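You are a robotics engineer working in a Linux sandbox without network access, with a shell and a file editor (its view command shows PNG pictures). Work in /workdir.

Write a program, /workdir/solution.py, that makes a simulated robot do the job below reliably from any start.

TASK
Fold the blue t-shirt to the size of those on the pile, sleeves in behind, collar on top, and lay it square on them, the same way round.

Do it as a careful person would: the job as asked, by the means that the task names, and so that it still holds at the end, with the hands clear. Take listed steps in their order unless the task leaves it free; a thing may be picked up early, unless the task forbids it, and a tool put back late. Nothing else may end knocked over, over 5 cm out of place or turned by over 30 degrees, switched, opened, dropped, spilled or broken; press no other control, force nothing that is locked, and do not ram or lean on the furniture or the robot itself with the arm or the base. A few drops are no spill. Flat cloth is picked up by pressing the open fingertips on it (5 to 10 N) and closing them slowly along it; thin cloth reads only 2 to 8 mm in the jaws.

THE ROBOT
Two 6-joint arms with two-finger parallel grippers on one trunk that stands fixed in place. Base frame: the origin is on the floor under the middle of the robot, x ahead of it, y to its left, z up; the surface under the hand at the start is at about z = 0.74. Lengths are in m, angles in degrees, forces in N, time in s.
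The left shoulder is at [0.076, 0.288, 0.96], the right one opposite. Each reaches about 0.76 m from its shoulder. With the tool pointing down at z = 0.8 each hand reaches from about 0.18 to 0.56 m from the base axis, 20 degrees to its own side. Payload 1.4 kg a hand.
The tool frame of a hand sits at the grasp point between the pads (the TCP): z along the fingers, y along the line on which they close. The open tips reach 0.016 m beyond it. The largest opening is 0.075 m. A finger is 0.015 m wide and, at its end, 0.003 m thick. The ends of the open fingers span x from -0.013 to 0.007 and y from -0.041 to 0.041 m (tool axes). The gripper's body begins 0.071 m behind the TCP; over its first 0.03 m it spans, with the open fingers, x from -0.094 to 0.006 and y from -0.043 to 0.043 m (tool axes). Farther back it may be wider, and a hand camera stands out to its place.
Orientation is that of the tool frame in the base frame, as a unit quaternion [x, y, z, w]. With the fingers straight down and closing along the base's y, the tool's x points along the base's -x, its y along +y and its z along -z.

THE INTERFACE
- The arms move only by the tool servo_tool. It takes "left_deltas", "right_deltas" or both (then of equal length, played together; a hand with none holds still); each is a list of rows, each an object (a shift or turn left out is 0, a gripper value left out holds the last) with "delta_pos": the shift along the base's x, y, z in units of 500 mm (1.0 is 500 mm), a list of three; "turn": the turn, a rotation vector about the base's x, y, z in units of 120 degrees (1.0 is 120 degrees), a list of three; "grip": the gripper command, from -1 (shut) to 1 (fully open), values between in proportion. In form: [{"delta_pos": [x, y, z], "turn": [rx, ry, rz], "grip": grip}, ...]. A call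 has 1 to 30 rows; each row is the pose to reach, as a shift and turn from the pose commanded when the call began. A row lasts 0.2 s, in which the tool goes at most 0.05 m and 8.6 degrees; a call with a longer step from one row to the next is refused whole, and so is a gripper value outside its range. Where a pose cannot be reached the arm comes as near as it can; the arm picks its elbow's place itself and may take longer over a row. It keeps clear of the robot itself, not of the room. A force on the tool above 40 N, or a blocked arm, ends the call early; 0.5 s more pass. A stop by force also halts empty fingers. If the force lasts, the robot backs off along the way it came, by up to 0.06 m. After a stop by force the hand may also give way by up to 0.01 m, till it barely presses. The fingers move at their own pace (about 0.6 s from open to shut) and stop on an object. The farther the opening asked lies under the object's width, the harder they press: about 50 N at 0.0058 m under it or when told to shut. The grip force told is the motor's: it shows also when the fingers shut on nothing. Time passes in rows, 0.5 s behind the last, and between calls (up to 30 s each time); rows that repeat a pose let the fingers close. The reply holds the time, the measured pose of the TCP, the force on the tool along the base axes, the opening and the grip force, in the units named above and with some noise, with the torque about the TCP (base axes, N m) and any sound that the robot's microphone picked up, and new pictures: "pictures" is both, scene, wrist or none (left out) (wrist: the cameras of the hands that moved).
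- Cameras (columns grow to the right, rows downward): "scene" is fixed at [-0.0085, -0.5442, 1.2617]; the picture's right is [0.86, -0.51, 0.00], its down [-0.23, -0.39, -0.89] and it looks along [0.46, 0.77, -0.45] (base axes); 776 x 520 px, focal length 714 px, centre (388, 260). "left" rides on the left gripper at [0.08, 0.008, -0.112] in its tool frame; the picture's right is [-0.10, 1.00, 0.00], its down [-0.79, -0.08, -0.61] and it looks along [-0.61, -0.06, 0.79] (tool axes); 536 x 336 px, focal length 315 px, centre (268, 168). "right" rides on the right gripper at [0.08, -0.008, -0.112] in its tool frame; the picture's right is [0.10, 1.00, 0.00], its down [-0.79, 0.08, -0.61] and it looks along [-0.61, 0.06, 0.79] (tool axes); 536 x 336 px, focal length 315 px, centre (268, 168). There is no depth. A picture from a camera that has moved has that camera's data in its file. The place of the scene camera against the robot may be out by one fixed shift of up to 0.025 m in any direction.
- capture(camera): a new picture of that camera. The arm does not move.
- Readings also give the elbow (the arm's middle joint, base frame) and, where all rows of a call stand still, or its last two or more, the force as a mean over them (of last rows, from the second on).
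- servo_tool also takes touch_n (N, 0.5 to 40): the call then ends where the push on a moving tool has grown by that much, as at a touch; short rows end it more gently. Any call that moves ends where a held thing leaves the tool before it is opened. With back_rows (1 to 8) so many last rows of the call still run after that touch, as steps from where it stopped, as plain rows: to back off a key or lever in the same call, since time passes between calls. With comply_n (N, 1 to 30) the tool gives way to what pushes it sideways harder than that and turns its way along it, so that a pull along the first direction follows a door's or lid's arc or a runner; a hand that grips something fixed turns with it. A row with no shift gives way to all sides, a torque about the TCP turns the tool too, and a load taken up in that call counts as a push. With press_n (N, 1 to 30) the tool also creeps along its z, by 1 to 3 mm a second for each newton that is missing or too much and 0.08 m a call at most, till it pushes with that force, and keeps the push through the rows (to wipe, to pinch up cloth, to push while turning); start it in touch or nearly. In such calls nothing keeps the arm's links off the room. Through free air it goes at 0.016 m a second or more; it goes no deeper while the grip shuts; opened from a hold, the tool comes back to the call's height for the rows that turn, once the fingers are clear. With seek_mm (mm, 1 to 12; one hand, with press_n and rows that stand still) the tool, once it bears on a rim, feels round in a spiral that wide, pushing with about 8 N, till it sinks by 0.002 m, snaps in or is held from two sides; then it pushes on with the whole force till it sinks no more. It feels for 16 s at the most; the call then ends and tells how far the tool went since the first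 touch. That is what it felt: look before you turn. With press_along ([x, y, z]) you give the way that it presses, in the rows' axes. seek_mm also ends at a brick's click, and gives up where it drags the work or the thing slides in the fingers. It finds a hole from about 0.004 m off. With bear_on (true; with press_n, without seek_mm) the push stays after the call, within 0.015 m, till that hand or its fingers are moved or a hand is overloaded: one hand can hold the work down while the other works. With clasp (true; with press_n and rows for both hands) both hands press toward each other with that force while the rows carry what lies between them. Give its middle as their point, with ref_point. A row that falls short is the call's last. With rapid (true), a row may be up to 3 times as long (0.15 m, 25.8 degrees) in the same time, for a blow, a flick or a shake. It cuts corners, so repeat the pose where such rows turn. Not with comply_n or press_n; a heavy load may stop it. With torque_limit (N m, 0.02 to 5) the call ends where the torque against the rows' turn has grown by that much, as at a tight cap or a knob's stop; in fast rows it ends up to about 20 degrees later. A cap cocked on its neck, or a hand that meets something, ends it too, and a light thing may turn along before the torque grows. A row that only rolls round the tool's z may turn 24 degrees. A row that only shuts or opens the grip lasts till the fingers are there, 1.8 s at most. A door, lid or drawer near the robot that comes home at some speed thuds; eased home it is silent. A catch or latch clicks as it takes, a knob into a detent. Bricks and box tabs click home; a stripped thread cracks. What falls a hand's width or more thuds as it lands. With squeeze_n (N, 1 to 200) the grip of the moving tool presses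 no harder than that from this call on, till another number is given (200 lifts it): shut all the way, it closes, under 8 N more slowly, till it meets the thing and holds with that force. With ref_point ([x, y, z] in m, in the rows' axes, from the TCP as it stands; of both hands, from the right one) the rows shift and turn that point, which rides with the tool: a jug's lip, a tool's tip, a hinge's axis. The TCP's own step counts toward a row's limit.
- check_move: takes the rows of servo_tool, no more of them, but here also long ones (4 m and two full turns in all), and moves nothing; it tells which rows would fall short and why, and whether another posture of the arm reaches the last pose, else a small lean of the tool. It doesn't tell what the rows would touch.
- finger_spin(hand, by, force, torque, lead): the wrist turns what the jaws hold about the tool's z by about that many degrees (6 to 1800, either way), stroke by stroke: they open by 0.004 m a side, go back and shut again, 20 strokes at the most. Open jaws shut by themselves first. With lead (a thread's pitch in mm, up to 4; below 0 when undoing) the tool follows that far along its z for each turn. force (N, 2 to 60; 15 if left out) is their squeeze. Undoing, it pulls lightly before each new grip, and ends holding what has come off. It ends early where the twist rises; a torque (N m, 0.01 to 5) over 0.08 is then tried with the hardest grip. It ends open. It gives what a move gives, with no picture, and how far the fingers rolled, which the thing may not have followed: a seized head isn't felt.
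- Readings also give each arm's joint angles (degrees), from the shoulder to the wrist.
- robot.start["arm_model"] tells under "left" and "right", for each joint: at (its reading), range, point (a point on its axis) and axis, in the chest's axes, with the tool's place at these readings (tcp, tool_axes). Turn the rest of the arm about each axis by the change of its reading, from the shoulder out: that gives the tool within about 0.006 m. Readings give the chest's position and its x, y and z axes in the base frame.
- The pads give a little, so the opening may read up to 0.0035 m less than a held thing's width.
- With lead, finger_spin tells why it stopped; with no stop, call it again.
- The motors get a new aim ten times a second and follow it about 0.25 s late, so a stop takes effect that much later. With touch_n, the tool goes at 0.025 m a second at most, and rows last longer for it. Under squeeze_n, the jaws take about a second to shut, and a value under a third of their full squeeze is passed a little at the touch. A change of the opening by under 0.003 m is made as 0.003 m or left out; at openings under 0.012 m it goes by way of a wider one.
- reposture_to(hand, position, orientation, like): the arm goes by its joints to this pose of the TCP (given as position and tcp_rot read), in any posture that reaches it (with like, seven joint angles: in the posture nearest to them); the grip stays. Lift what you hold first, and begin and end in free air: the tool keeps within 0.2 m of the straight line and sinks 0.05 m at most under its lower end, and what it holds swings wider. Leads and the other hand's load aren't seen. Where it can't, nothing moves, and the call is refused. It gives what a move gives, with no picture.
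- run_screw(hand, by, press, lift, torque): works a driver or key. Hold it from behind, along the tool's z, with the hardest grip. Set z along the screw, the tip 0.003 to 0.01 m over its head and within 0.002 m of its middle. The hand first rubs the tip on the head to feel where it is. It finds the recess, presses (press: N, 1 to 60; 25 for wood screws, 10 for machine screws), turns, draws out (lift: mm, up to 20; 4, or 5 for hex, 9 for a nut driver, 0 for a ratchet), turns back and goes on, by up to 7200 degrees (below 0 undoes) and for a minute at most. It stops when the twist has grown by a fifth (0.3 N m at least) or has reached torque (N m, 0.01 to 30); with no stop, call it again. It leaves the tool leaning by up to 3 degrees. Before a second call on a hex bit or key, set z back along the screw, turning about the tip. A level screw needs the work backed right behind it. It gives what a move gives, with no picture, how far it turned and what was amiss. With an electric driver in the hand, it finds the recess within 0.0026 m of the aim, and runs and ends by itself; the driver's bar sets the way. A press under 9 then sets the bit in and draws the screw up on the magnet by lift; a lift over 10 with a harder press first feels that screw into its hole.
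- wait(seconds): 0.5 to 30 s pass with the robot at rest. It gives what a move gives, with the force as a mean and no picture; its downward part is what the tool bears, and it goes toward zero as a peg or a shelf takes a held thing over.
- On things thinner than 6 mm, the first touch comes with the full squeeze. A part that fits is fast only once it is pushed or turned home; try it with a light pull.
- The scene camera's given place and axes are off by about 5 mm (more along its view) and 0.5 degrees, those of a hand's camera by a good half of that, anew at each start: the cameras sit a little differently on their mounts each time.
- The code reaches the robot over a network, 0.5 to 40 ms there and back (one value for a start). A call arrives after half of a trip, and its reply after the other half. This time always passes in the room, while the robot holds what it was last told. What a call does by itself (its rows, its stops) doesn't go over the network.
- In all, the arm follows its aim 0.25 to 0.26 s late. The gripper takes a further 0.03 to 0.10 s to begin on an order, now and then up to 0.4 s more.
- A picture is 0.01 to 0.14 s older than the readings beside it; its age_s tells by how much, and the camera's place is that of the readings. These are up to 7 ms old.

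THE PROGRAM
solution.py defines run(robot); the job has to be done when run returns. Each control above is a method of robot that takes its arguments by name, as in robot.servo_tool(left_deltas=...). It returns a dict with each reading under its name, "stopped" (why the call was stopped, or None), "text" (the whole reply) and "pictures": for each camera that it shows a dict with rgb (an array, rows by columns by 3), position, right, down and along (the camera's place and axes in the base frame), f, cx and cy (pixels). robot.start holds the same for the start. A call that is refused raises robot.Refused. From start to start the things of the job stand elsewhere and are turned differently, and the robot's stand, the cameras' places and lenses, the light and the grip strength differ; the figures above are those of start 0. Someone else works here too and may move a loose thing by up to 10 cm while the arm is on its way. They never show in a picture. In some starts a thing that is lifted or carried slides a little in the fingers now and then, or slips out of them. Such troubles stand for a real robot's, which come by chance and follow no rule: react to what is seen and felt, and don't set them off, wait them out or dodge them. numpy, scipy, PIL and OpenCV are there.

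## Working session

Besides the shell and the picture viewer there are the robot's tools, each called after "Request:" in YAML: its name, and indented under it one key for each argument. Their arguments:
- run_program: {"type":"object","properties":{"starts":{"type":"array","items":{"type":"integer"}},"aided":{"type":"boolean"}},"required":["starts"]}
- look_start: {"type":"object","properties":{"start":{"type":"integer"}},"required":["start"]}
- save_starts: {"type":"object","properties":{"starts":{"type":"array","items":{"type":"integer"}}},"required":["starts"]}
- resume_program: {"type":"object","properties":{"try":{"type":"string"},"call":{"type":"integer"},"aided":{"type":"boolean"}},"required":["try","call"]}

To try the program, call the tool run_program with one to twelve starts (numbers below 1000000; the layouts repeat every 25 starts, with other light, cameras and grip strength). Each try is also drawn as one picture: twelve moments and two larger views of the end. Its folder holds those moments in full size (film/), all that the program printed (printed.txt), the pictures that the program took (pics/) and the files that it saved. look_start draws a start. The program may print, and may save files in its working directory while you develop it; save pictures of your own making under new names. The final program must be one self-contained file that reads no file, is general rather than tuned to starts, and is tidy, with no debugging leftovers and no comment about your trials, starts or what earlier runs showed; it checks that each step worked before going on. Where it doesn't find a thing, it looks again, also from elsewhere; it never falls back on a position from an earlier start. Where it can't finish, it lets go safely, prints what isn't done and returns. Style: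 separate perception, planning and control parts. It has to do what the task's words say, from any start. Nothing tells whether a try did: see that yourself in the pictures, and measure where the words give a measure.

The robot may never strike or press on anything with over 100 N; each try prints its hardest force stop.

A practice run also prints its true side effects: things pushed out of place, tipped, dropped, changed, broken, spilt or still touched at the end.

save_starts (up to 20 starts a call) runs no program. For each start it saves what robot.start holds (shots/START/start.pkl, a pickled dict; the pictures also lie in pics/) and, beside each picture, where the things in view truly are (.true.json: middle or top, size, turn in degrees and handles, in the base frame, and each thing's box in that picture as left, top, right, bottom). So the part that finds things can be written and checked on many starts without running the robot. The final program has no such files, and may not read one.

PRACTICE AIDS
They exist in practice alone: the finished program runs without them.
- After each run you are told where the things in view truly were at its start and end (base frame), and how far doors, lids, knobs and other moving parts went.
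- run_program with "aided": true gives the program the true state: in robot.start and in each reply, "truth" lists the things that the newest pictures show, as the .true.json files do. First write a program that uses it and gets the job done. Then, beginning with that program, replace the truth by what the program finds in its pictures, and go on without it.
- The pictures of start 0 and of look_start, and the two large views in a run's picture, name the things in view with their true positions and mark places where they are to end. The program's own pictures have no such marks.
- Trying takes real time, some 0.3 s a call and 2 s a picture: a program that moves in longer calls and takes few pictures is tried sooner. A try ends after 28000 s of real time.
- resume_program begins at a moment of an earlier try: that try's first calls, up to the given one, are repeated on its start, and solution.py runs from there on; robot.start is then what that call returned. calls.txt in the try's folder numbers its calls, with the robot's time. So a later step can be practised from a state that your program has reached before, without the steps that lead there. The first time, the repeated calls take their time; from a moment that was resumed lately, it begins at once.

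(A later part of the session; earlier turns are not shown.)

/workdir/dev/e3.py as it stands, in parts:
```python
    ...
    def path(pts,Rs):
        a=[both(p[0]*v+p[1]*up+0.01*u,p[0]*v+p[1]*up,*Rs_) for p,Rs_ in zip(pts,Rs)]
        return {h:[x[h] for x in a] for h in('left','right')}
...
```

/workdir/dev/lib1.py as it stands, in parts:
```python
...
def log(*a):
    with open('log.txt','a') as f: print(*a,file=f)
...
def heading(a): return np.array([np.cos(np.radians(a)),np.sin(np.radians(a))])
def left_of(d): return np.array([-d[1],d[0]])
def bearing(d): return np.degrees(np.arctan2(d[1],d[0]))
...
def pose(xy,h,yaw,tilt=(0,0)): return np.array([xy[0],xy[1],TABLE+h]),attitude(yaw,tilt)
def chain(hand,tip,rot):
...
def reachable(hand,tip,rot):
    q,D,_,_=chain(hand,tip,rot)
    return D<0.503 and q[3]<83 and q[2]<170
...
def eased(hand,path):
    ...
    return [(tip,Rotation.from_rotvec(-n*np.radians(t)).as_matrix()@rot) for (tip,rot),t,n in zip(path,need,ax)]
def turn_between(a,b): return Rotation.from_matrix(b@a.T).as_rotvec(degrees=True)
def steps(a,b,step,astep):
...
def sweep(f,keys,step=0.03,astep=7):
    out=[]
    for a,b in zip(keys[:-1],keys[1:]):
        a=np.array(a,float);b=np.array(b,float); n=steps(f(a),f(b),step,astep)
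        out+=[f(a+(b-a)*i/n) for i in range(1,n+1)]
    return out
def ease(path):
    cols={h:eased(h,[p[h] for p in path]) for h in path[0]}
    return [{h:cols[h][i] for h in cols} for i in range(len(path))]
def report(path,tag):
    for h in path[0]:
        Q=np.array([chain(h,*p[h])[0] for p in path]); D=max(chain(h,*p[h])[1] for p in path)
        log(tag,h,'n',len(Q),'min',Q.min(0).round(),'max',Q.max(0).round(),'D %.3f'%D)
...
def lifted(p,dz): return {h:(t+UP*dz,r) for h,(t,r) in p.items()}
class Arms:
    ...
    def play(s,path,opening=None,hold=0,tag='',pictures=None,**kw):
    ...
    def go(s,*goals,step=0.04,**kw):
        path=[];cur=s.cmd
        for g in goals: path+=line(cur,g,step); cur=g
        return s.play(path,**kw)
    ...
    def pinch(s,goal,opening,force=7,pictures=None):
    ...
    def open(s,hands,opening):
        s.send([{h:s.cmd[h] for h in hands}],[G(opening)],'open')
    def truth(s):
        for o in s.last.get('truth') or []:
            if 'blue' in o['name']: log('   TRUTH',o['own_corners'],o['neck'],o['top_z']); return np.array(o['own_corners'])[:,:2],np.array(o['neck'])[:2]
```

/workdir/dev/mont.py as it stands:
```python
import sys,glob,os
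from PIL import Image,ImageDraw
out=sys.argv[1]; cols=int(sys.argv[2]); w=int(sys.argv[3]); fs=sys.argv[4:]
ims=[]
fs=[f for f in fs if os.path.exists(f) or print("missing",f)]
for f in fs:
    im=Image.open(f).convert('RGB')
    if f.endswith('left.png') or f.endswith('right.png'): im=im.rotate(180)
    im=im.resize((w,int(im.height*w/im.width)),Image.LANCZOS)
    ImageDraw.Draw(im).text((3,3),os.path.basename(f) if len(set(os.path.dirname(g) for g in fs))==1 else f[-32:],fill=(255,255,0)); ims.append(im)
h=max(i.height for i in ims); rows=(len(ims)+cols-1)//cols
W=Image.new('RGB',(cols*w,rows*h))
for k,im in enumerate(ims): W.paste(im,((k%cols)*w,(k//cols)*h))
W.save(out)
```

View /workdir/v/a.png

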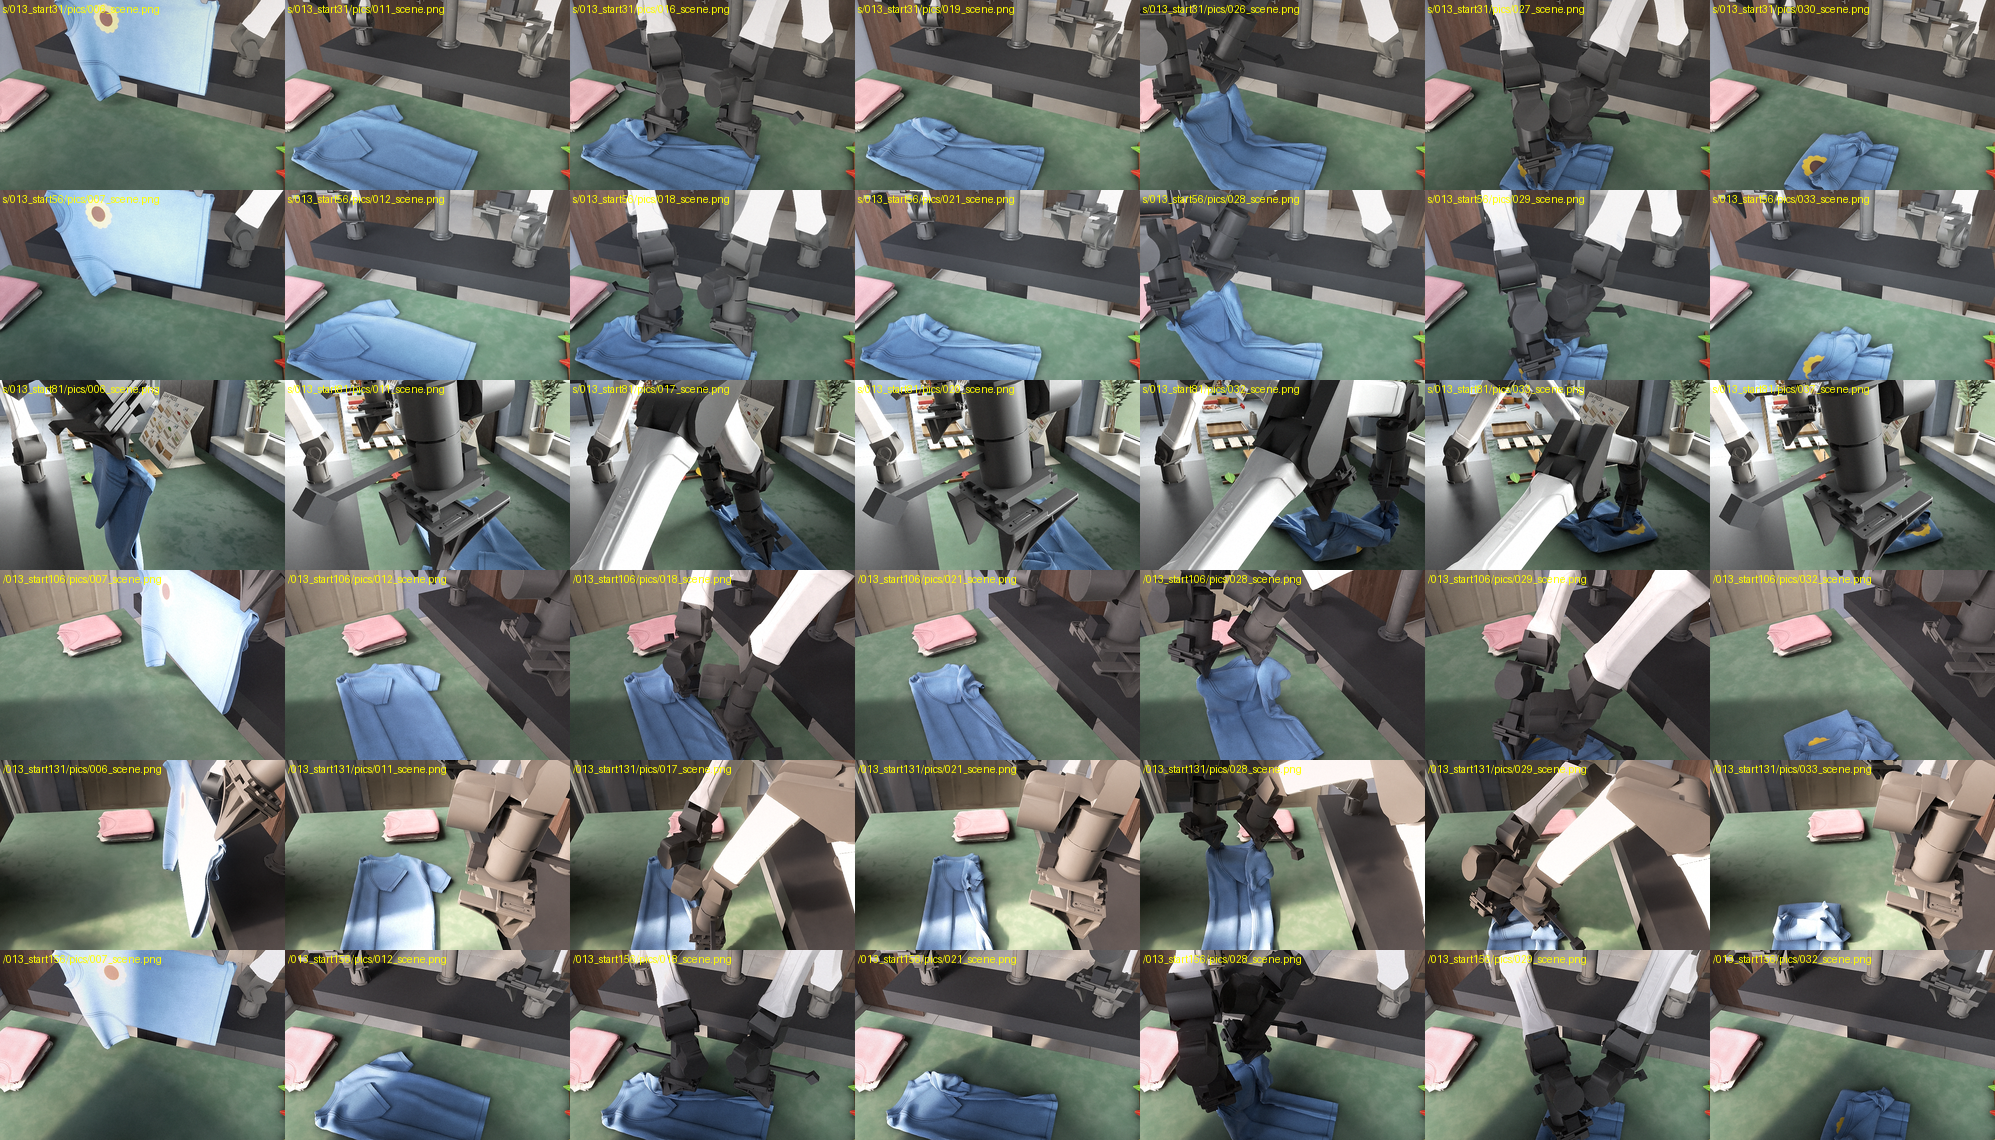

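```bash
cd /workdir; ls runs/013_start131/film runs/013_start106/film | head -40; python3 dev/mont.py v/a.png 3 660 runs/013_start131/pics/006_scene.png runs/013_start106/pics/007_scene.png runs/013_start156/pics/007_scene.png runs/013_start131/pics/011_scene.png runs/013_start106/pics/012_scene.png runs/013_start156/pics/012_scene.png runs/013_start131/pics/011_left.png runs/013_start131/pics/011_right.png runs/013_start131/pics/021_scene.png
```

```text
runs/013_start106/film:
00_0s.png
01_8s.png
02_27s.png
03_33s.png
04_38s.png
05_57s.png
06_60s.png
07_71s.png
08_88s.png
09_91s.png
10_100s.png
11_100s.png

runs/013_start131/film:
00_0s.png
01_8s.png
02_29s.png
03_34s.png
04_53s.png
05_56s.png
06_66s.png
07_72s.png
08_92s.png
09_95s.png
10_105s.png
11_105s.png
```

View /workdir/v/a.png

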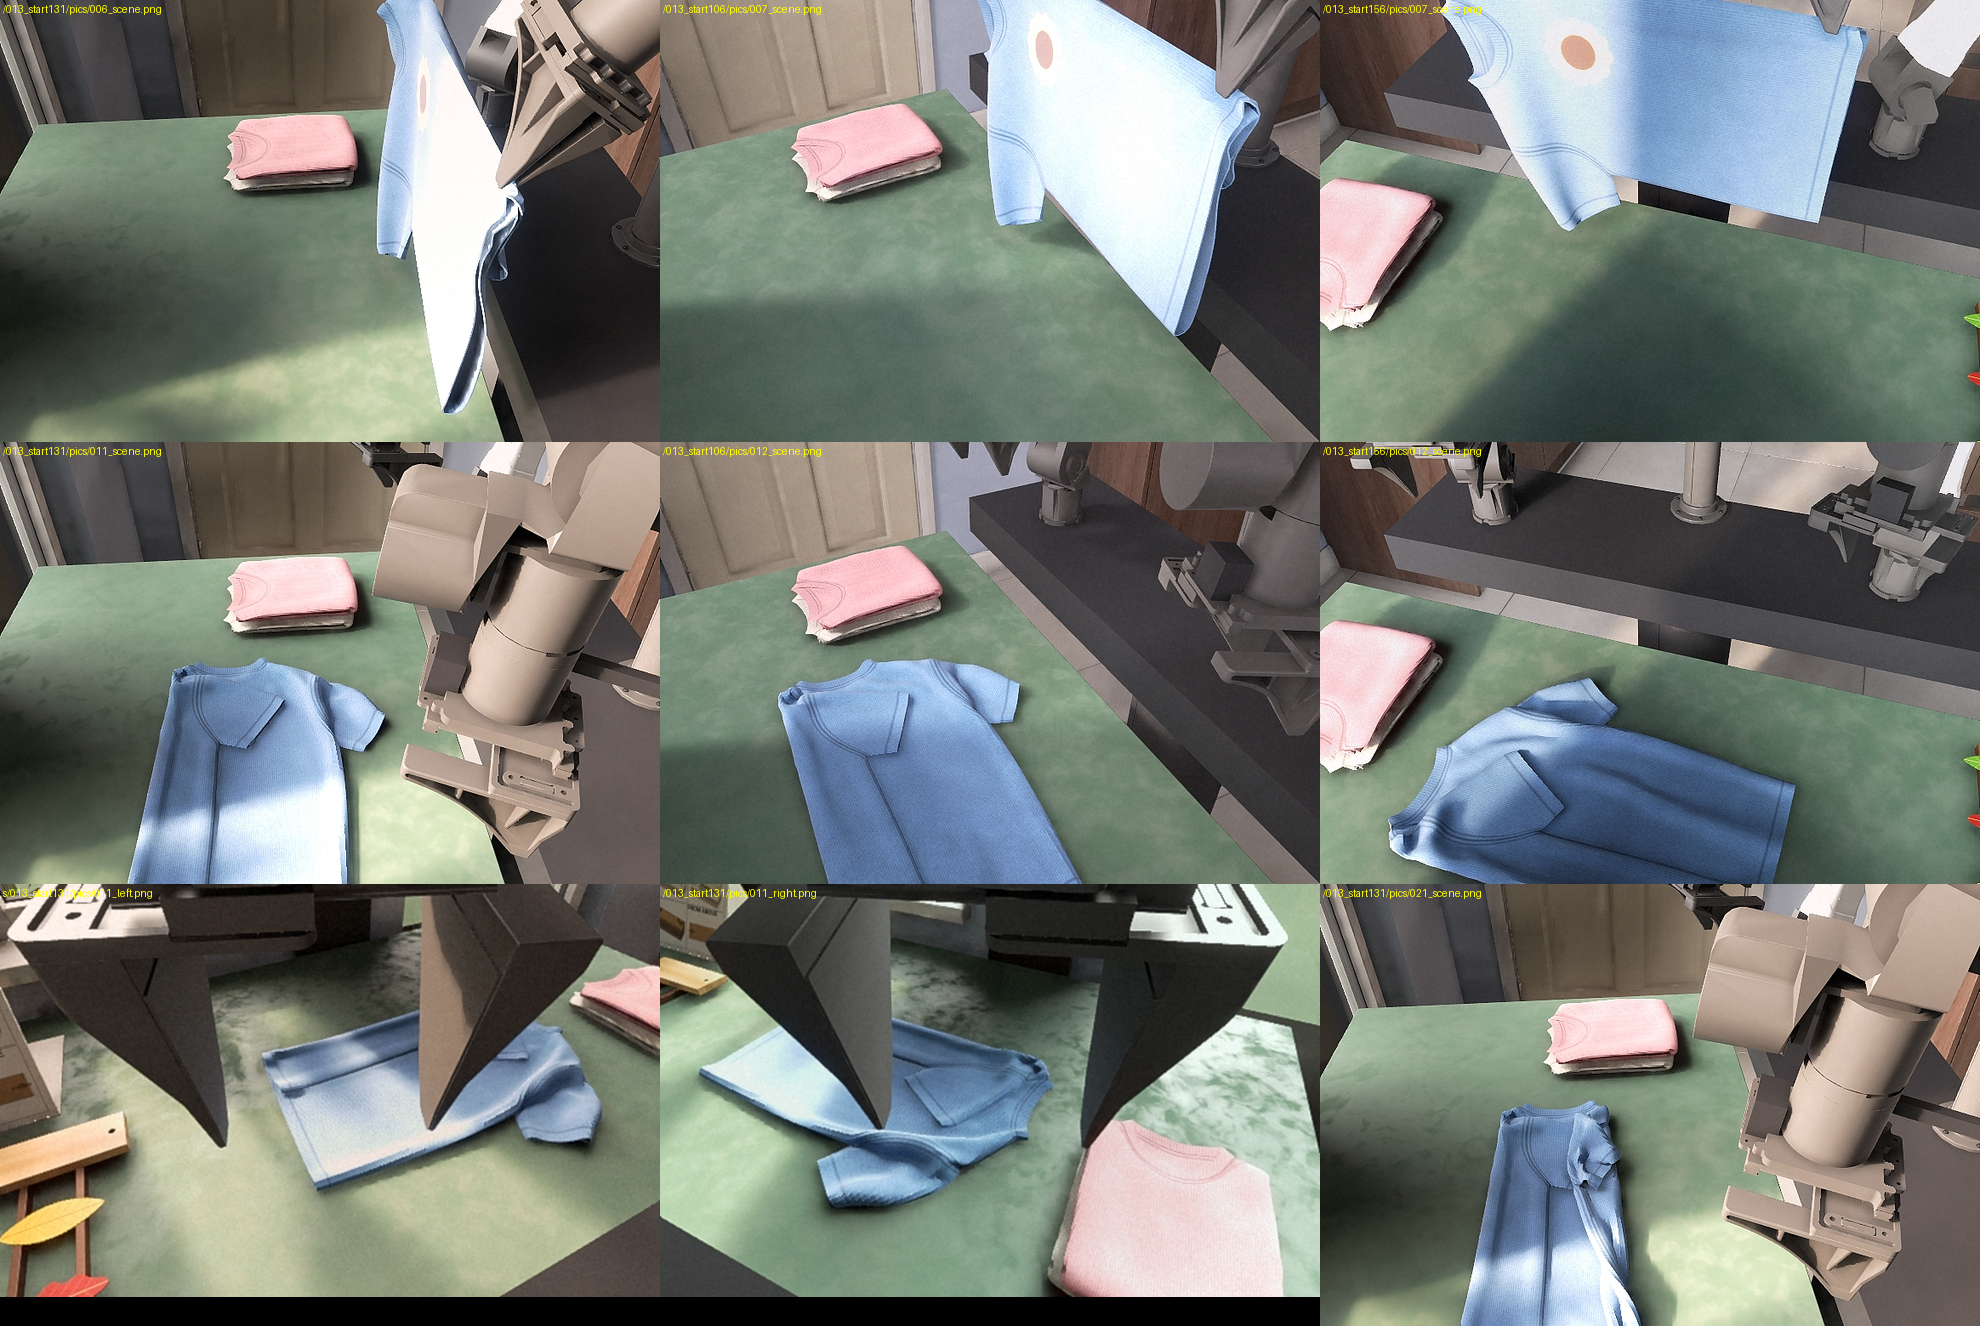

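```bash
cd /workdir; grep -A2 -E '^\[(close|fold3)' runs/013_start81/log.txt | cut -c1-150 | tail -12; python3 - <<'E'
import re
s=open('dev/lib1.py').read()
s=s.replace("""def turn_between(a,b)""","""def unwound(hand,path):
    over=np.array([chain(hand,*p)[0][5] for p in path]); sign=np.sign(over[np.abs(over).argmax()])
    need=np.maximum(over*sign-108,0); i=np.arange(len(need))
    need=(need[None,:]-3*np.abs(i[:,None]-i[None,:])).max(1)
    if need.max()>0: log('   unwind',hand,need.astype(int))
    return [(tip,rot@Rotation.from_euler('z',-sign*t,degrees=True).as_matrix()) for (tip,rot),t in zip(path,need)]
def turn_between(a,b)""",1)
s=s.replace("cols={h:eased(h,[p[h] for p in path]) for h in path[0]}","cols={h:unwound(h,eased(h,[p[h] for p in path])) for h in path[0]}")
open('dev/lib1.py','w').write(s)
E
cat > dev/e8.py <<'E'
def ridge(k):
    x,y,A,h,dh,half,yl,lx,ly,yr,rx,ry=k
    c=np.array([x,y]); u=heading(A); w=np.sqrt(half**2-dh**2/4)
    return {'left':pose(c-w*u,h,yl,(lx,ly)),'right':pose(c+w*u,h+dh,yr,(rx,ry))}
def pair(k):
    return {'left':pose(k[0:2],k[2],k[3],k[4:6]),'right':pose(k[6:8],k[8],k[9],k[10:12])}
def pitch_for(hand,xy,yaw,least=0):
    for t in range(least,56):
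        if all(reachable(hand,*pose(xy,h,yaw,t*heading(yaw))) for h in(-0.03,0.04)): break
    return t*heading(yaw)
LOOK={'left':pose((0.44,0.22),0.27,-90,(15,15)),'right':pose((0.44,-0.22),0.27,90,(15,-15))}
LOOKL={'left':LOOK['left'],'right':pose((0.3,-0.3),0.27,0,(10,0))}
def plan1(hem,th,V):
    u=heading(th); v=left_of(u); c=hem+0.21*u-0.088*v
    off=V['off']; yr=th+off; yl=th
    tl=pitch_for('left',c-0.18*u,yl); tr=pitch_for('right',c+0.18*u,yr)
    A=-90; hf=V['hf']; y=V['y']; X=V['X']; dh=V['dh']; x0=V['x0']; h0=V['h0']
    k0=[*c,th,0,0,0.18,yl,*tl,yr,*tr]
    k0b=list(k0); k0b[3]=0.05
    k1=[0.42,-0.05,-50,0.18,0.03,hf,-50,15,0,-50+off,22,-10]
    K=lambda x,h,d,tl,tr:[x,y,A,h,d,hf,A,tl,0,A+off,tr,0]
    top=K(x0,h0+0.02,dh,20,30)
    return [k0,k0b,k1,top],[top,K(x0+0.01,h0,dh,18,28),K(x0+0.12,h0-V['drop'],dh,12,22),K(x0+0.21,0.16,dh*0.7,5,8),K(X,V['hend'],0,-10,-10)]
BASE=dict(off=28,hf=0.181,y=0.0,X=0.57,dh=0.08,x0=0.2,h0=0.26,drop=0.045,hend=0.018,op1=0.045,rel=(0.02,0.02,0.03))
VAR={31:{},56:dict(dh=0.04,h0=0.27,drop=0.055),81:dict(X=0.6),106:dict(off=10),131:dict(op1=0.03),156:dict(hend=0.008,rel=(0.03,0.03,0.015)),
181:dict(dh=0,h0=0.28,drop=0.06),206:dict(x0=0.23),231:dict(dh=0.11),256:dict(hend=0.03,rel=(0.03,0.0,0.03)),281:dict(h0=0.245,drop=0.03),306:dict(X=0.54)}
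def run(robot):
    st=int(os.getcwd().split('start')[-1].split('_')[0])
    V={**BASE,**VAR.get(st,{})}; log('VAR',VAR.get(st))
    r=Arms(robot); c,neck=r.truth(); hem=(c[0]+c[1])/2; th=bearing(neck-hem)
    ka,kb=plan1(hem,th,V)
    g=ridge(ka[0])
    r.go({'right':lifted(g,0.15)['right']},opening=V['op1'],tag='above'); r.go(lifted(g,0.04),opening=V['op1'],tag='above')
    r.pinch(g,V['op1'])
    if not r.play(sweep(ridge,ka),hold=3,tag='hang',pictures='scene'): return
    r.truth()
    if not r.play(sweep(ridge,kb,0.03),hold=1,tag='lay'): return
    r.open(HANDS,V['rel'][0])
    now={h:r.cmd[h] for h in HANDS}
    out={h:(t+[V['rel'][1],0,V['rel'][2]],R) for h,(t,R) in now.items()}
    r.go(out,lifted(out,0.08),tag='away')
    r.go(LOOK,opening=0.075,hold=1,pictures='both',tag='look1'); c,neck=r.truth()
if __name__=='__main__':
    ka,kb=plan1(np.array([0.248,0.07]),-8,BASE)
    report(ease(sweep(ridge,ka)),'a');report(ease(sweep(ridge,kb)),'b');report(ease([LOOK]),'l')
E
cat dev/lib1.py dev/e8.py > solution.py; rm -f log.txt; python3 solution.py; cat log.txt; rm log.txt
```

```text
--
[close] #21 t=66.9 wall=510
     l [ 0.423 -0.179  0.76 ] err [ 54. -40.  86.] [ -8. -12.   2.] F [ 1.5 -0.6  0.5] gap 0.0045 5.1
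     r [ 0.528 -0.189  0.746] err [13. -5. 46.] [-2. -3. -0.] F [-6.3 -2.3  1.8] gap 0.0133 0.1
--
[fold3] #24 t=78.5 wall=657
     l [ 0.389 -0.079  0.89 ] err [ -7.   1. -11.] [ 1.  1. -1.] F [ 4.6 -4.   0.9] gap 0.0032 52.3
     r [ 0.536 -0.08   0.892] err [ 0. -0. -9.] [0. 0. 0.] F [9.4 4.9 2.4] gap 0.0043 5.9
--
[fold3] #25 t=81.7 wall=697
     l [0.392 0.09  0.761] err [-4. -1. -4.] [ 0.  0. -1.] F [-1.1  0.2  1.2] gap 0.0032 51.8
     r [0.539 0.089 0.766] err [ 3. -2.  1.] [ 0. -0. -0.] F [-9.7 -8.4  2.1] gap 0.0043 5.7
   ease right [ 0  0  0  0  0  0  0  0  0  0  0  0  0  0  0  0  0  0  2  5  8 11 14]
   unwind right [0 0 0 0 0 0 0 0 0 0 0 0 0 0 0 0 0 0 0 0 0 0 1]
a left n 23 min [-65. -21.  92.  44.   0. -45.] max [-48.  42. 113.  81.  18.  26.] D 0.400
a right n 23 min [ 16. -45.  41.  36. -23.   2.] max [ 52.  70. 110.  82.  -1. 108.] D 0.502
   ease left [ 0  0  0  0  0  0  0  0  0  0  0  0  0  2  5  8 11 14]
   ease right [ 8  5  2  0  0  0  0  0  0  0  0  0  0  2  5  8 11 14]
b left n 18 min [-61. -20.  44.  60.  -3.  31.] max [-17.  69. 115.  76.  16.  74.] D 0.498
b right n 18 min [  8. -40.  42.  64. -20.  70.] max [ 46.  70. 110.  82.   1. 104.] D 0.501
l left n 1 min [-27.  21.  74.  78.  20.  64.] max [-27.  21.  74.  78.  20.  64.] D 0.447
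l right n 1 min [ 27.  21.  74.  78. -20. -64.] max [ 27.  21.  74.  78. -20. -64.] D 0.447
```

```bash
cd /workdir; ls; ls dev; ls runs | tail -20; cat dev/lib1.py
```

```text
dev
pics
runs
shots
solution.py
start0
v
c1.py
common.py
e1.py
e2.py
e3.py
e4.py
e5.py
e6.py
e7.py
e8.py
kin.py
lib0.py
lib1.py
mont.py
r1.py
r2.py
r3.py
r4.py
sum.sh
010_start153
010_start178
010_start203
010_start228
010_start3
010_start53
010_start78
011_start106
011_start131
011_start31
011_start56
011_start6
011_start81
012_start6
013_start106
013_start131
013_start156
013_start31
013_start56
013_start81
import os, sys, time, pickle
import numpy as np, cv2
from scipy.spatial.transform import Rotation
np.set_printoptions(suppress=True,linewidth=200,precision=3)
def log(*a):
    with open('log.txt','a') as f: print(*a,file=f)
TABLE=0.74; UP=np.array([0,0,1.]); HANDS=('left','right'); DOWN=np.diag([-1.,1,-1])
SHOULDER={'left':np.array([0.06,0.3,0.96]),'right':np.array([0.06,-0.3,0.96])}
STIFF=np.array([80,72,80,20,30,30.])
TIP=0.016
def heading(a): return np.array([np.cos(np.radians(a)),np.sin(np.radians(a))])
def left_of(d): return np.array([-d[1],d[0]])
def bearing(d): return np.degrees(np.arctan2(d[1],d[0]))
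def attitude(yaw,tilt=(0,0)):
    return Rotation.from_rotvec([tilt[1],-tilt[0],0],degrees=True).as_matrix()@Rotation.from_euler('z',yaw,degrees=True).as_matrix()@DOWN
def pose(xy,h,yaw,tilt=(0,0)): return np.array([xy[0],xy[1],TABLE+h]),attitude(yaw,tilt)
def chain(hand,tip,rot):
    base=SHOULDER[hand]; z=rot[:,2]
    wrist=tip-0.0435*rot[:,0]-(0.1667+TIP)*z
    az=np.arctan2(wrist[1]-base[1],wrist[0]-base[0]); e=np.array([np.cos(az),np.sin(az),0]); n=np.array([-e[1],e[0],0])
    phi=np.arctan2(z@e,z[2])%(2*np.pi); d=np.sin(phi)*e+np.cos(phi)*UP
    j4=wrist-0.0738*d; j2=base+0.02*e; r,zz=(j4-j2)@e,(j4-j2)[2]; D=np.hypot(r,zz); L1,L2=0.264,0.2523
    b=np.arccos(np.clip((D*D-L1*L1-L2*L2)/(2*L1*L2),-1,1))
    q2=np.arctan2(r,zz)-np.arctan2(L2*np.sin(b),L1+L2*np.cos(b)); q3=b+np.radians(13.77)
    a5=np.cross(d,n); q6=np.arctan2(np.cross(a5,-rot[:,0])@z,a5@-rot[:,0])
    q=np.degrees([az,q2,q3,phi-q2-q3,np.arcsin(z@n),q6])
    return q,D,np.array([base,j2,j2+L1*(np.sin(q2)*e+np.cos(q2)*UP),j4,wrist,wrist]),np.array([UP,n,n,n,a5,z])
def reachable(hand,tip,rot):
    q,D,_,_=chain(hand,tip,rot)
    return D<0.503 and q[3]<83 and q[2]<170
def give(hand,tip,rot):
    _,_,P,A=chain(hand,tip,rot); J=np.cross(A,tip-P); dq=J[:,2]/STIFF
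    return J.T@dq,A.T@dq
def eased(hand,path):
    need=[];ax=[]
    for tip,rot in path:
        n=chain(hand,tip,rot)[3][1]
        for t in range(0,61,2):
            if reachable(hand,tip,Rotation.from_rotvec(-n*np.radians(t)).as_matrix()@rot): break
        need.append(t); ax.append(n)
    need=np.array(need,float); i=np.arange(len(need))
    need=(need[None,:]-3*np.abs(i[:,None]-i[None,:])).max(1)
    if need.max()>0: log('   ease',hand,need.astype(int))
    return [(tip,Rotation.from_rotvec(-n*np.radians(t)).as_matrix()@rot) for (tip,rot),t,n in zip(path,need,ax)]
def unwound(hand,path):
    over=np.array([chain(hand,*p)[0][5] for p in path]); sign=np.sign(over[np.abs(over).argmax()])
    need=np.maximum(over*sign-108,0); i=np.arange(len(need))
    need=(need[None,:]-3*np.abs(i[:,None]-i[None,:])).max(1)
    if need.max()>0: log('   unwind',hand,need.astype(int))
    return [(tip,rot@Rotation.from_euler('z',-sign*t,degrees=True).as_matrix()) for (tip,rot),t in zip(path,need)]
def turn_between(a,b): return Rotation.from_matrix(b@a.T).as_rotvec(degrees=True)
def steps(a,b,step,astep):
    return max(1,*[int(np.ceil(max(np.linalg.norm(a[h][0]-b[h][0])/step,np.linalg.norm(turn_between(a[h][1],b[h][1]))/astep))) for h in b])
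def line(a,b,step=0.035,astep=7):
    n=steps(a,b,step,astep)
    return [{h:(a[h][0]+(b[h][0]-a[h][0])*i/n,Rotation.from_rotvec(turn_between(a[h][1],b[h][1])*i/n,degrees=True).as_matrix()@a[h][1]) for h in b} for i in range(1,n+1)]
def sweep(f,keys,step=0.03,astep=7):
    out=[]
    for a,b in zip(keys[:-1],keys[1:]):
        a=np.array(a,float);b=np.array(b,float); n=steps(f(a),f(b),step,astep)
        out+=[f(a+(b-a)*i/n) for i in range(1,n+1)]
    return out
def ease(path):
    cols={h:unwound(h,eased(h,[p[h] for p in path])) for h in path[0]}
    return [{h:cols[h][i] for h in cols} for i in range(len(path))]
def report(path,tag):
    for h in path[0]:
        Q=np.array([chain(h,*p[h])[0] for p in path]); D=max(chain(h,*p[h])[1] for p in path)
        log(tag,h,'n',len(Q),'min',Q.min(0).round(),'max',Q.max(0).round(),'D %.3f'%D)
def G(w): return 2*w/0.075-1
def lifted(p,dz): return {h:(t+UP*dz,r) for h,(t,r) in p.items()}
class Arms:
    def __init__(s,robot):
        s.robot=robot; s.last=robot.start; s.t0=time.time(); s.cmd={h:s.measured(h) for h in HANDS}; s.n=0
    def measured(s,h):
        rot=Rotation.from_quat(s.last[h+'_tcp_rot']).as_matrix()
        return np.array(s.last[h+'_position'])+TIP*rot[:,2],rot
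    def force(s,h): return np.array(s.last.get(h+'_mean force',s.last[h+'_wrist_force']))
    def gap(s,h): return s.last[h+'_finger_gap']
    def show(s,tag,hs):
        L=s.last
        log('[%s] #%d t=%.1f wall=%.0f'%(tag,s.n,L['time_s'],time.time()-s.t0))
        for h in hs:
            p,Rm=s.measured(h)
            log('    ',h[0],p,'err',((p-s.cmd[h][0])*1000).round(0),turn_between(s.cmd[h][1],Rm).round(0),'F',s.force(h).round(1),'gap',s.gap(h),L[h+'_grasp_force'])
        for l in L['text'].split('\n'):
            if not l.startswith(('left_','right_','chest','time_s','left joints allow','right joints allow','pictures','stops so')): log('     >>',l)
    def deltas(s,path,grips=None):
        a={}
        for h in path[0]:
            t0,r0=s.cmd[h]; rows=[]
            for i,p in enumerate(path):
                t,r=p[h]
                row={'delta_pos':((t-TIP*r[:,2]-t0+TIP*r0[:,2])/0.5).tolist(),'turn':(turn_between(r0,r)/120).tolist()}
                if grips is not None: row['grip']=float(grips[i])
                rows.append(row)
            a[h+'_deltas']=rows
        return a
    def send(s,path,grips=None,tag='',**kw):
        s.last=s.robot.servo_tool(**s.deltas(path,grips),**kw); s.n+=1
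        s.cmd.update(path[-1]); s.show(tag,path[0])
        ok=not(s.last['stopped'] or 'out of reach' in s.last['text'])
        if not ok: s.cmd.update({h:s.measured(h) for h in path[0]})
        return ok
    def play(s,path,opening=None,hold=0,tag='',pictures=None,**kw):
        rows=[]; cur=s.cmd
        for p in ease(path): rows+=line(cur,p,0.045,8); cur=p
        rows+=[rows[-1]]*hold
        for i in range(0,len(rows),30):
            part=rows[i:i+30]; k=dict(kw)
            if pictures and i+30>=len(rows): k['pictures']=pictures
            if not s.send(part,None if opening is None else [G(opening)]*len(part),tag,**k): return False
        return True
    def go(s,*goals,step=0.04,**kw):
        path=[];cur=s.cmd
        for g in goals: path+=line(cur,g,step); cur=g
        return s.play(path,**kw)
    def check(s,path,tag=''):
        path=ease(path); report(path,tag)
        for i in range(0,len(path),30):
            try: log('CHECK',tag,i,s.robot.check_move(**s.deltas(path[i:i+30]))['text'][:700])
            except s.robot.Refused as e: log('CHECK refused',tag,e)
    def pressed(s,goal,force):
        out={}
        for h,(t,r) in goal.items():
            dx,dr=give(h,t,r); out[h]=(t-dx*force[h],Rotation.from_rotvec(-dr*force[h]).as_matrix()@r)
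        return out
    def pinch(s,goal,opening,force=7,pictures=None):
        goal={h:(t+UP*max(0.007*-r[2,0],0.013*r[2,0]),r) for h,(t,r) in goal.items()}
        want={h:force for h in goal}
        path=line(s.cmd,lifted(goal,0.02),0.03)+line(lifted(goal,0.02),goal,0.007)+line(goal,s.pressed(goal,want),0.007)
        s.send(path+[path[-1]]*3,[G(opening)]*(len(path)+3),'press')
        for k in range(2):
            F={h:s.force(h)[2] for h in goal}
            if all(f>force-1.5 for f in F.values()): break
            want={h:want[h]+np.clip(force-F[h],0,4) for h in goal}
            path=line(s.cmd,s.pressed(goal,want),0.007); s.send(path+[path[-1]]*3,None,'press+')
        at=s.pressed(goal,want); n=8
        if not s.send([lifted(at,0.0003*(i%2)) for i in range(n)],[G(opening*(1-(i+1)/n)) for i in range(n)],'close',**({'pictures':pictures} if pictures else {})):
            s.send(line(s.cmd,at,0.01),None,'again'); s.send([at],[-1],'shut')
    def open(s,hands,opening):
        s.send([{h:s.cmd[h] for h in hands}],[G(opening)],'open')
    def truth(s):
        for o in s.last.get('truth') or []:
            if 'blue' in o['name']: log('   TRUTH',o['own_corners'],o['neck'],o['top_z']); return np.array(o['own_corners'])[:,:2],np.array(o['neck'])[:2]
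```

```bash
cd /workdir; cat dev/e8.py; echo -------; cat dev/e7.py
```

```text
def ridge(k):
    x,y,A,h,dh,half,yl,lx,ly,yr,rx,ry=k
    c=np.array([x,y]); u=heading(A); w=np.sqrt(half**2-dh**2/4)
    return {'left':pose(c-w*u,h,yl,(lx,ly)),'right':pose(c+w*u,h+dh,yr,(rx,ry))}
def pair(k):
    return {'left':pose(k[0:2],k[2],k[3],k[4:6]),'right':pose(k[6:8],k[8],k[9],k[10:12])}
def pitch_for(hand,xy,yaw,least=0):
    for t in range(least,56):
        if all(reachable(hand,*pose(xy,h,yaw,t*heading(yaw))) for h in(-0.03,0.04)): break
    return t*heading(yaw)
LOOK={'left':pose((0.44,0.22),0.27,-90,(15,15)),'right':pose((0.44,-0.22),0.27,90,(15,-15))}
LOOKL={'left':LOOK['left'],'right':pose((0.3,-0.3),0.27,0,(10,0))}
def plan1(hem,th,V):
    u=heading(th); v=left_of(u); c=hem+0.21*u-0.088*v
    off=V['off']; yr=th+off; yl=th
    tl=pitch_for('left',c-0.18*u,yl); tr=pitch_for('right',c+0.18*u,yr)
    A=-90; hf=V['hf']; y=V['y']; X=V['X']; dh=V['dh']; x0=V['x0']; h0=V['h0']
    k0=[*c,th,0,0,0.18,yl,*tl,yr,*tr]
    k0b=list(k0); k0b[3]=0.05
    k1=[0.42,-0.05,-50,0.18,0.03,hf,-50,15,0,-50+off,22,-10]
    K=lambda x,h,d,tl,tr:[x,y,A,h,d,hf,A,tl,0,A+off,tr,0]
    top=K(x0,h0+0.02,dh,20,30)
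    return [k0,k0b,k1,top],[top,K(x0+0.01,h0,dh,18,28),K(x0+0.12,h0-V['drop'],dh,12,22),K(x0+0.21,0.16,dh*0.7,5,8),K(X,V['hend'],0,-10,-10)]
BASE=dict(off=28,hf=0.181,y=0.0,X=0.57,dh=0.08,x0=0.2,h0=0.26,drop=0.045,hend=0.018,op1=0.045,rel=(0.02,0.02,0.03))
VAR={31:{},56:dict(dh=0.04,h0=0.27,drop=0.055),81:dict(X=0.6),106:dict(off=10),131:dict(op1=0.03),156:dict(hend=0.008,rel=(0.03,0.03,0.015)),
181:dict(dh=0,h0=0.28,drop=0.06),206:dict(x0=0.23),231:dict(dh=0.11),256:dict(hend=0.03,rel=(0.03,0.0,0.03)),281:dict(h0=0.245,drop=0.03),306:dict(X=0.54)}
def run(robot):
    st=int(os.getcwd().split('start')[-1].split('_')[0])
    V={**BASE,**VAR.get(st,{})}; log('VAR',VAR.get(st))
    r=Arms(robot); c,neck=r.truth(); hem=(c[0]+c[1])/2; th=bearing(neck-hem)
    ka,kb=plan1(hem,th,V)
    g=ridge(ka[0])
    r.go({'right':lifted(g,0.15)['right']},opening=V['op1'],tag='above'); r.go(lifted(g,0.04),opening=V['op1'],tag='above')
    r.pinch(g,V['op1'])
    if not r.play(sweep(ridge,ka),hold=3,tag='hang',pictures='scene'): return
    r.truth()
    if not r.play(sweep(ridge,kb,0.03),hold=1,tag='lay'): return
    r.open(HANDS,V['rel'][0])
    now={h:r.cmd[h] for h in HANDS}
    out={h:(t+[V['rel'][1],0,V['rel'][2]],R) for h,(t,R) in now.items()}
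    r.go(out,lifted(out,0.08),tag='away')
    r.go(LOOK,opening=0.075,hold=1,pictures='both',tag='look1'); c,neck=r.truth()
if __name__=='__main__':
    ka,kb=plan1(np.array([0.248,0.07]),-8,BASE)
    report(ease(sweep(ridge,ka)),'a');report(ease(sweep(ridge,kb)),'b');report(ease([LOOK]),'l')
-------
def ridge(k):
    x,y,A,h,half,yl,lx,ly,yr,rx,ry=k
    c=np.array([x,y]); u=heading(A)
    return {'left':pose(c-half*u,h,yl,(lx,ly)),'right':pose(c+half*u,h,yr,(rx,ry))}
def pair(k):
    return {'left':pose(k[0:2],k[2],k[3],k[4:6]),'right':pose(k[6:8],k[8],k[9],k[10:12])}
def pitch_for(hand,xy,yaw,least=0):
    for t in range(least,56):
        if all(reachable(hand,*pose(xy,h,yaw,t*heading(yaw))) for h in(-0.03,0.04)): break
    return t*heading(yaw)
HOME={'left':pose((0.22,0.25),0.25,-20,10*heading(-20)),'right':pose((0.22,-0.25),0.25,20,10*heading(20))}
def plan1(hem,th,V):
    u=heading(th); v=left_of(u); c=hem+0.21*u-0.088*v
    yr=th+28; yl=th
    tl=pitch_for('left',c-0.18*u,yl); tr=pitch_for('right',c+0.18*u,yr)
    A=V['A']; u=heading(A); v=left_of(u); R=np.array(V['C'])+0.088*v; hf=0.181
    k0=[*c,th,0,0.18,yl,*tl,yr,*tr]
    k0b=list(k0); k0b[3]=0.05
    k1=[0.42,-0.05,-50,0.2,hf,-50,15,0,-22,22,-10]
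    K=lambda d,h,t:[*(R-d*v),A,h,hf,A,*(t*v),A+28,*(t*v)]
    return [k0,k0b,k1,K(0.32,0.36,32)],[K(0.32,0.36,32),K(0.28,0.31,25),K(0.15,0.15,10),K(0,0.018,-8)]
def plan2(c,neck,V):
    # face-down shirt: c = own corners; hem L, hem R, sleeve R, sleeve L
    A=V['A']; u=heading(A); v=left_of(u); C=np.array(V['C'])
    a=c[0]+0.025*u+0.02*v; b=c[3]-0.022*u+0.034*v
    mid=(neck-C)@v; f=C+v*(mid-V['fold'])
    ra=(f-a)@v; rb=(f-b)@v; log('ra rb',ra,rb,'mid',mid)
    yl,yr=A,A+180
    keys=[]
    for s,h,t in[(0,0,0),(0.1,0.35,0),(0.55,0.7,5),(1,0.8,12),(1.5,0.6,15),(2,0,15)]:
        keys.append([*(a+v*s*(ra-V['slack'])),(ra-0.02)*h+(0.015 if s else 0),yl,*(t*v),*(b+v*s*(rb-V['slack'])),(rb-0.02)*h+(0.015 if s else 0),yr,*(t*v)])
    return keys
def plan3(neck,V):
    A=V['A']; u=heading(A); v=left_of(u)
    m=neck-V['in3']*u; w=0.07
    yl,yr=A+45,A+135
    K=lambda d,h,tl,tr:[*(m-d*u-w*v),h,yl,*tl,*(m-d*u+w*v),h,yr,*tr]
    tl=pitch_for('left',m-w*v,yl,35); tr=pitch_for('right',m+w*v,yr)
    L=0.434-V['in3']-0.225
    d=V['travel']
    return [K(0,0,tl,tr),K(0.01,0.04,tl,tr),K(d-L,L-0.01,35*heading(-60),tr),K(d-L/2,L*0.65,35*heading(-70),tr),K(d,0.025,30*heading(-80),pitch_for('right',m-d*u+w*v,yr))]
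BASE=dict(A=-90,C=(0.46,0.0),fold=0.09,slack=0.005,in3=0.038,travel=0.27,op=0.04)
VAR={31:{},56:dict(slack=0.0),81:dict(op=0.03),106:dict(travel=0.32),131:dict(op=0.05),156:dict(in3=0.05)}
def run(robot):
    st=int(os.getcwd().split('start')[-1].split('_')[0])
    V={**BASE,**VAR.get(st,{})}; log('VAR',V)
    r=Arms(robot); c,neck=r.truth(); hem=(c[0]+c[1])/2; th=bearing(neck-hem)
    ka,kb=plan1(hem,th,V)
    if V.get('dry'):
        for A in(-90,-100,-110):
            V['A']=A; log('A',A); ka,kb=plan1(hem,th,V)
            r.check(sweep(ridge,ka),'g1a'); r.check(sweep(ridge,kb),'g1b')
            u=heading(A); v=left_of(u); C=np.array(V['C']); P=lambda a,b:C+(a-0.22)*u-b*v
            r.check(sweep(pair,plan2([P(0,0.1665),0,0,P(0.344,0.252)],P(0.434,0),V)),'g2')
            r.check(sweep(pair,plan3(P(0.434,0),V)),'g3')
        return
    g=ridge(ka[0])
    r.go({'right':lifted(g,0.15)['right']},opening=0.045,tag='above'); r.go(lifted(g,0.04),opening=0.045,tag='above')
    r.pinch(g,0.045)
    if not r.play(sweep(ridge,ka),hold=4,tag='hang',pictures='scene'): return
    if not r.play(sweep(ridge,kb,0.025),hold=1,tag='lay'): return
    r.open(HANDS,0.02)
    k=list(kb[-1]); k[0]+=0.02; k[3]+=0.03; k2=list(k); k2[3]+=0.08
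    r.play(sweep(ridge,[kb[-1],k,k2]),tag='away')
    r.go(HOME,opening=0.075,pictures='both',tag='look1'); c,neck=r.truth()
    k=plan2(c,neck,V); g=pair(k[0])
    r.go(lifted(g,0.15),lifted(g,0.04),opening=V['op'],tag='above'); r.pinch(g,V['op'])
    if not r.play(sweep(pair,k,0.015),hold=1,tag='fold2',pictures='scene'): return
    r.open(HANDS,0.025); r.go(lifted({h:r.cmd[h] for h in HANDS},0.1),tag='away')
    r.go(HOME,opening=0.075,pictures='both',tag='look2'); c,neck=r.truth()
    k=plan3(neck,V); g=pair(k[0])
    r.go({'right':lifted(g,0.1)['right']},opening=V['op'],tag='above'); r.go(lifted(g,0.1),lifted(g,0.04),opening=V['op'],tag='above'); r.pinch(g,V['op'])
    if not r.play(sweep(pair,k[:3],0.02),hold=1,tag='fold3',pictures='scene'): return
    if not r.play(sweep(pair,k[2:],0.02),hold=1,tag='fold3',pictures='scene'): return
    r.open(HANDS,0.025); r.go(lifted({h:r.cmd[h] for h in HANDS},0.1),tag='away')
    r.go(HOME,opening=0.075,pictures='both',tag='look3'); r.truth()
```

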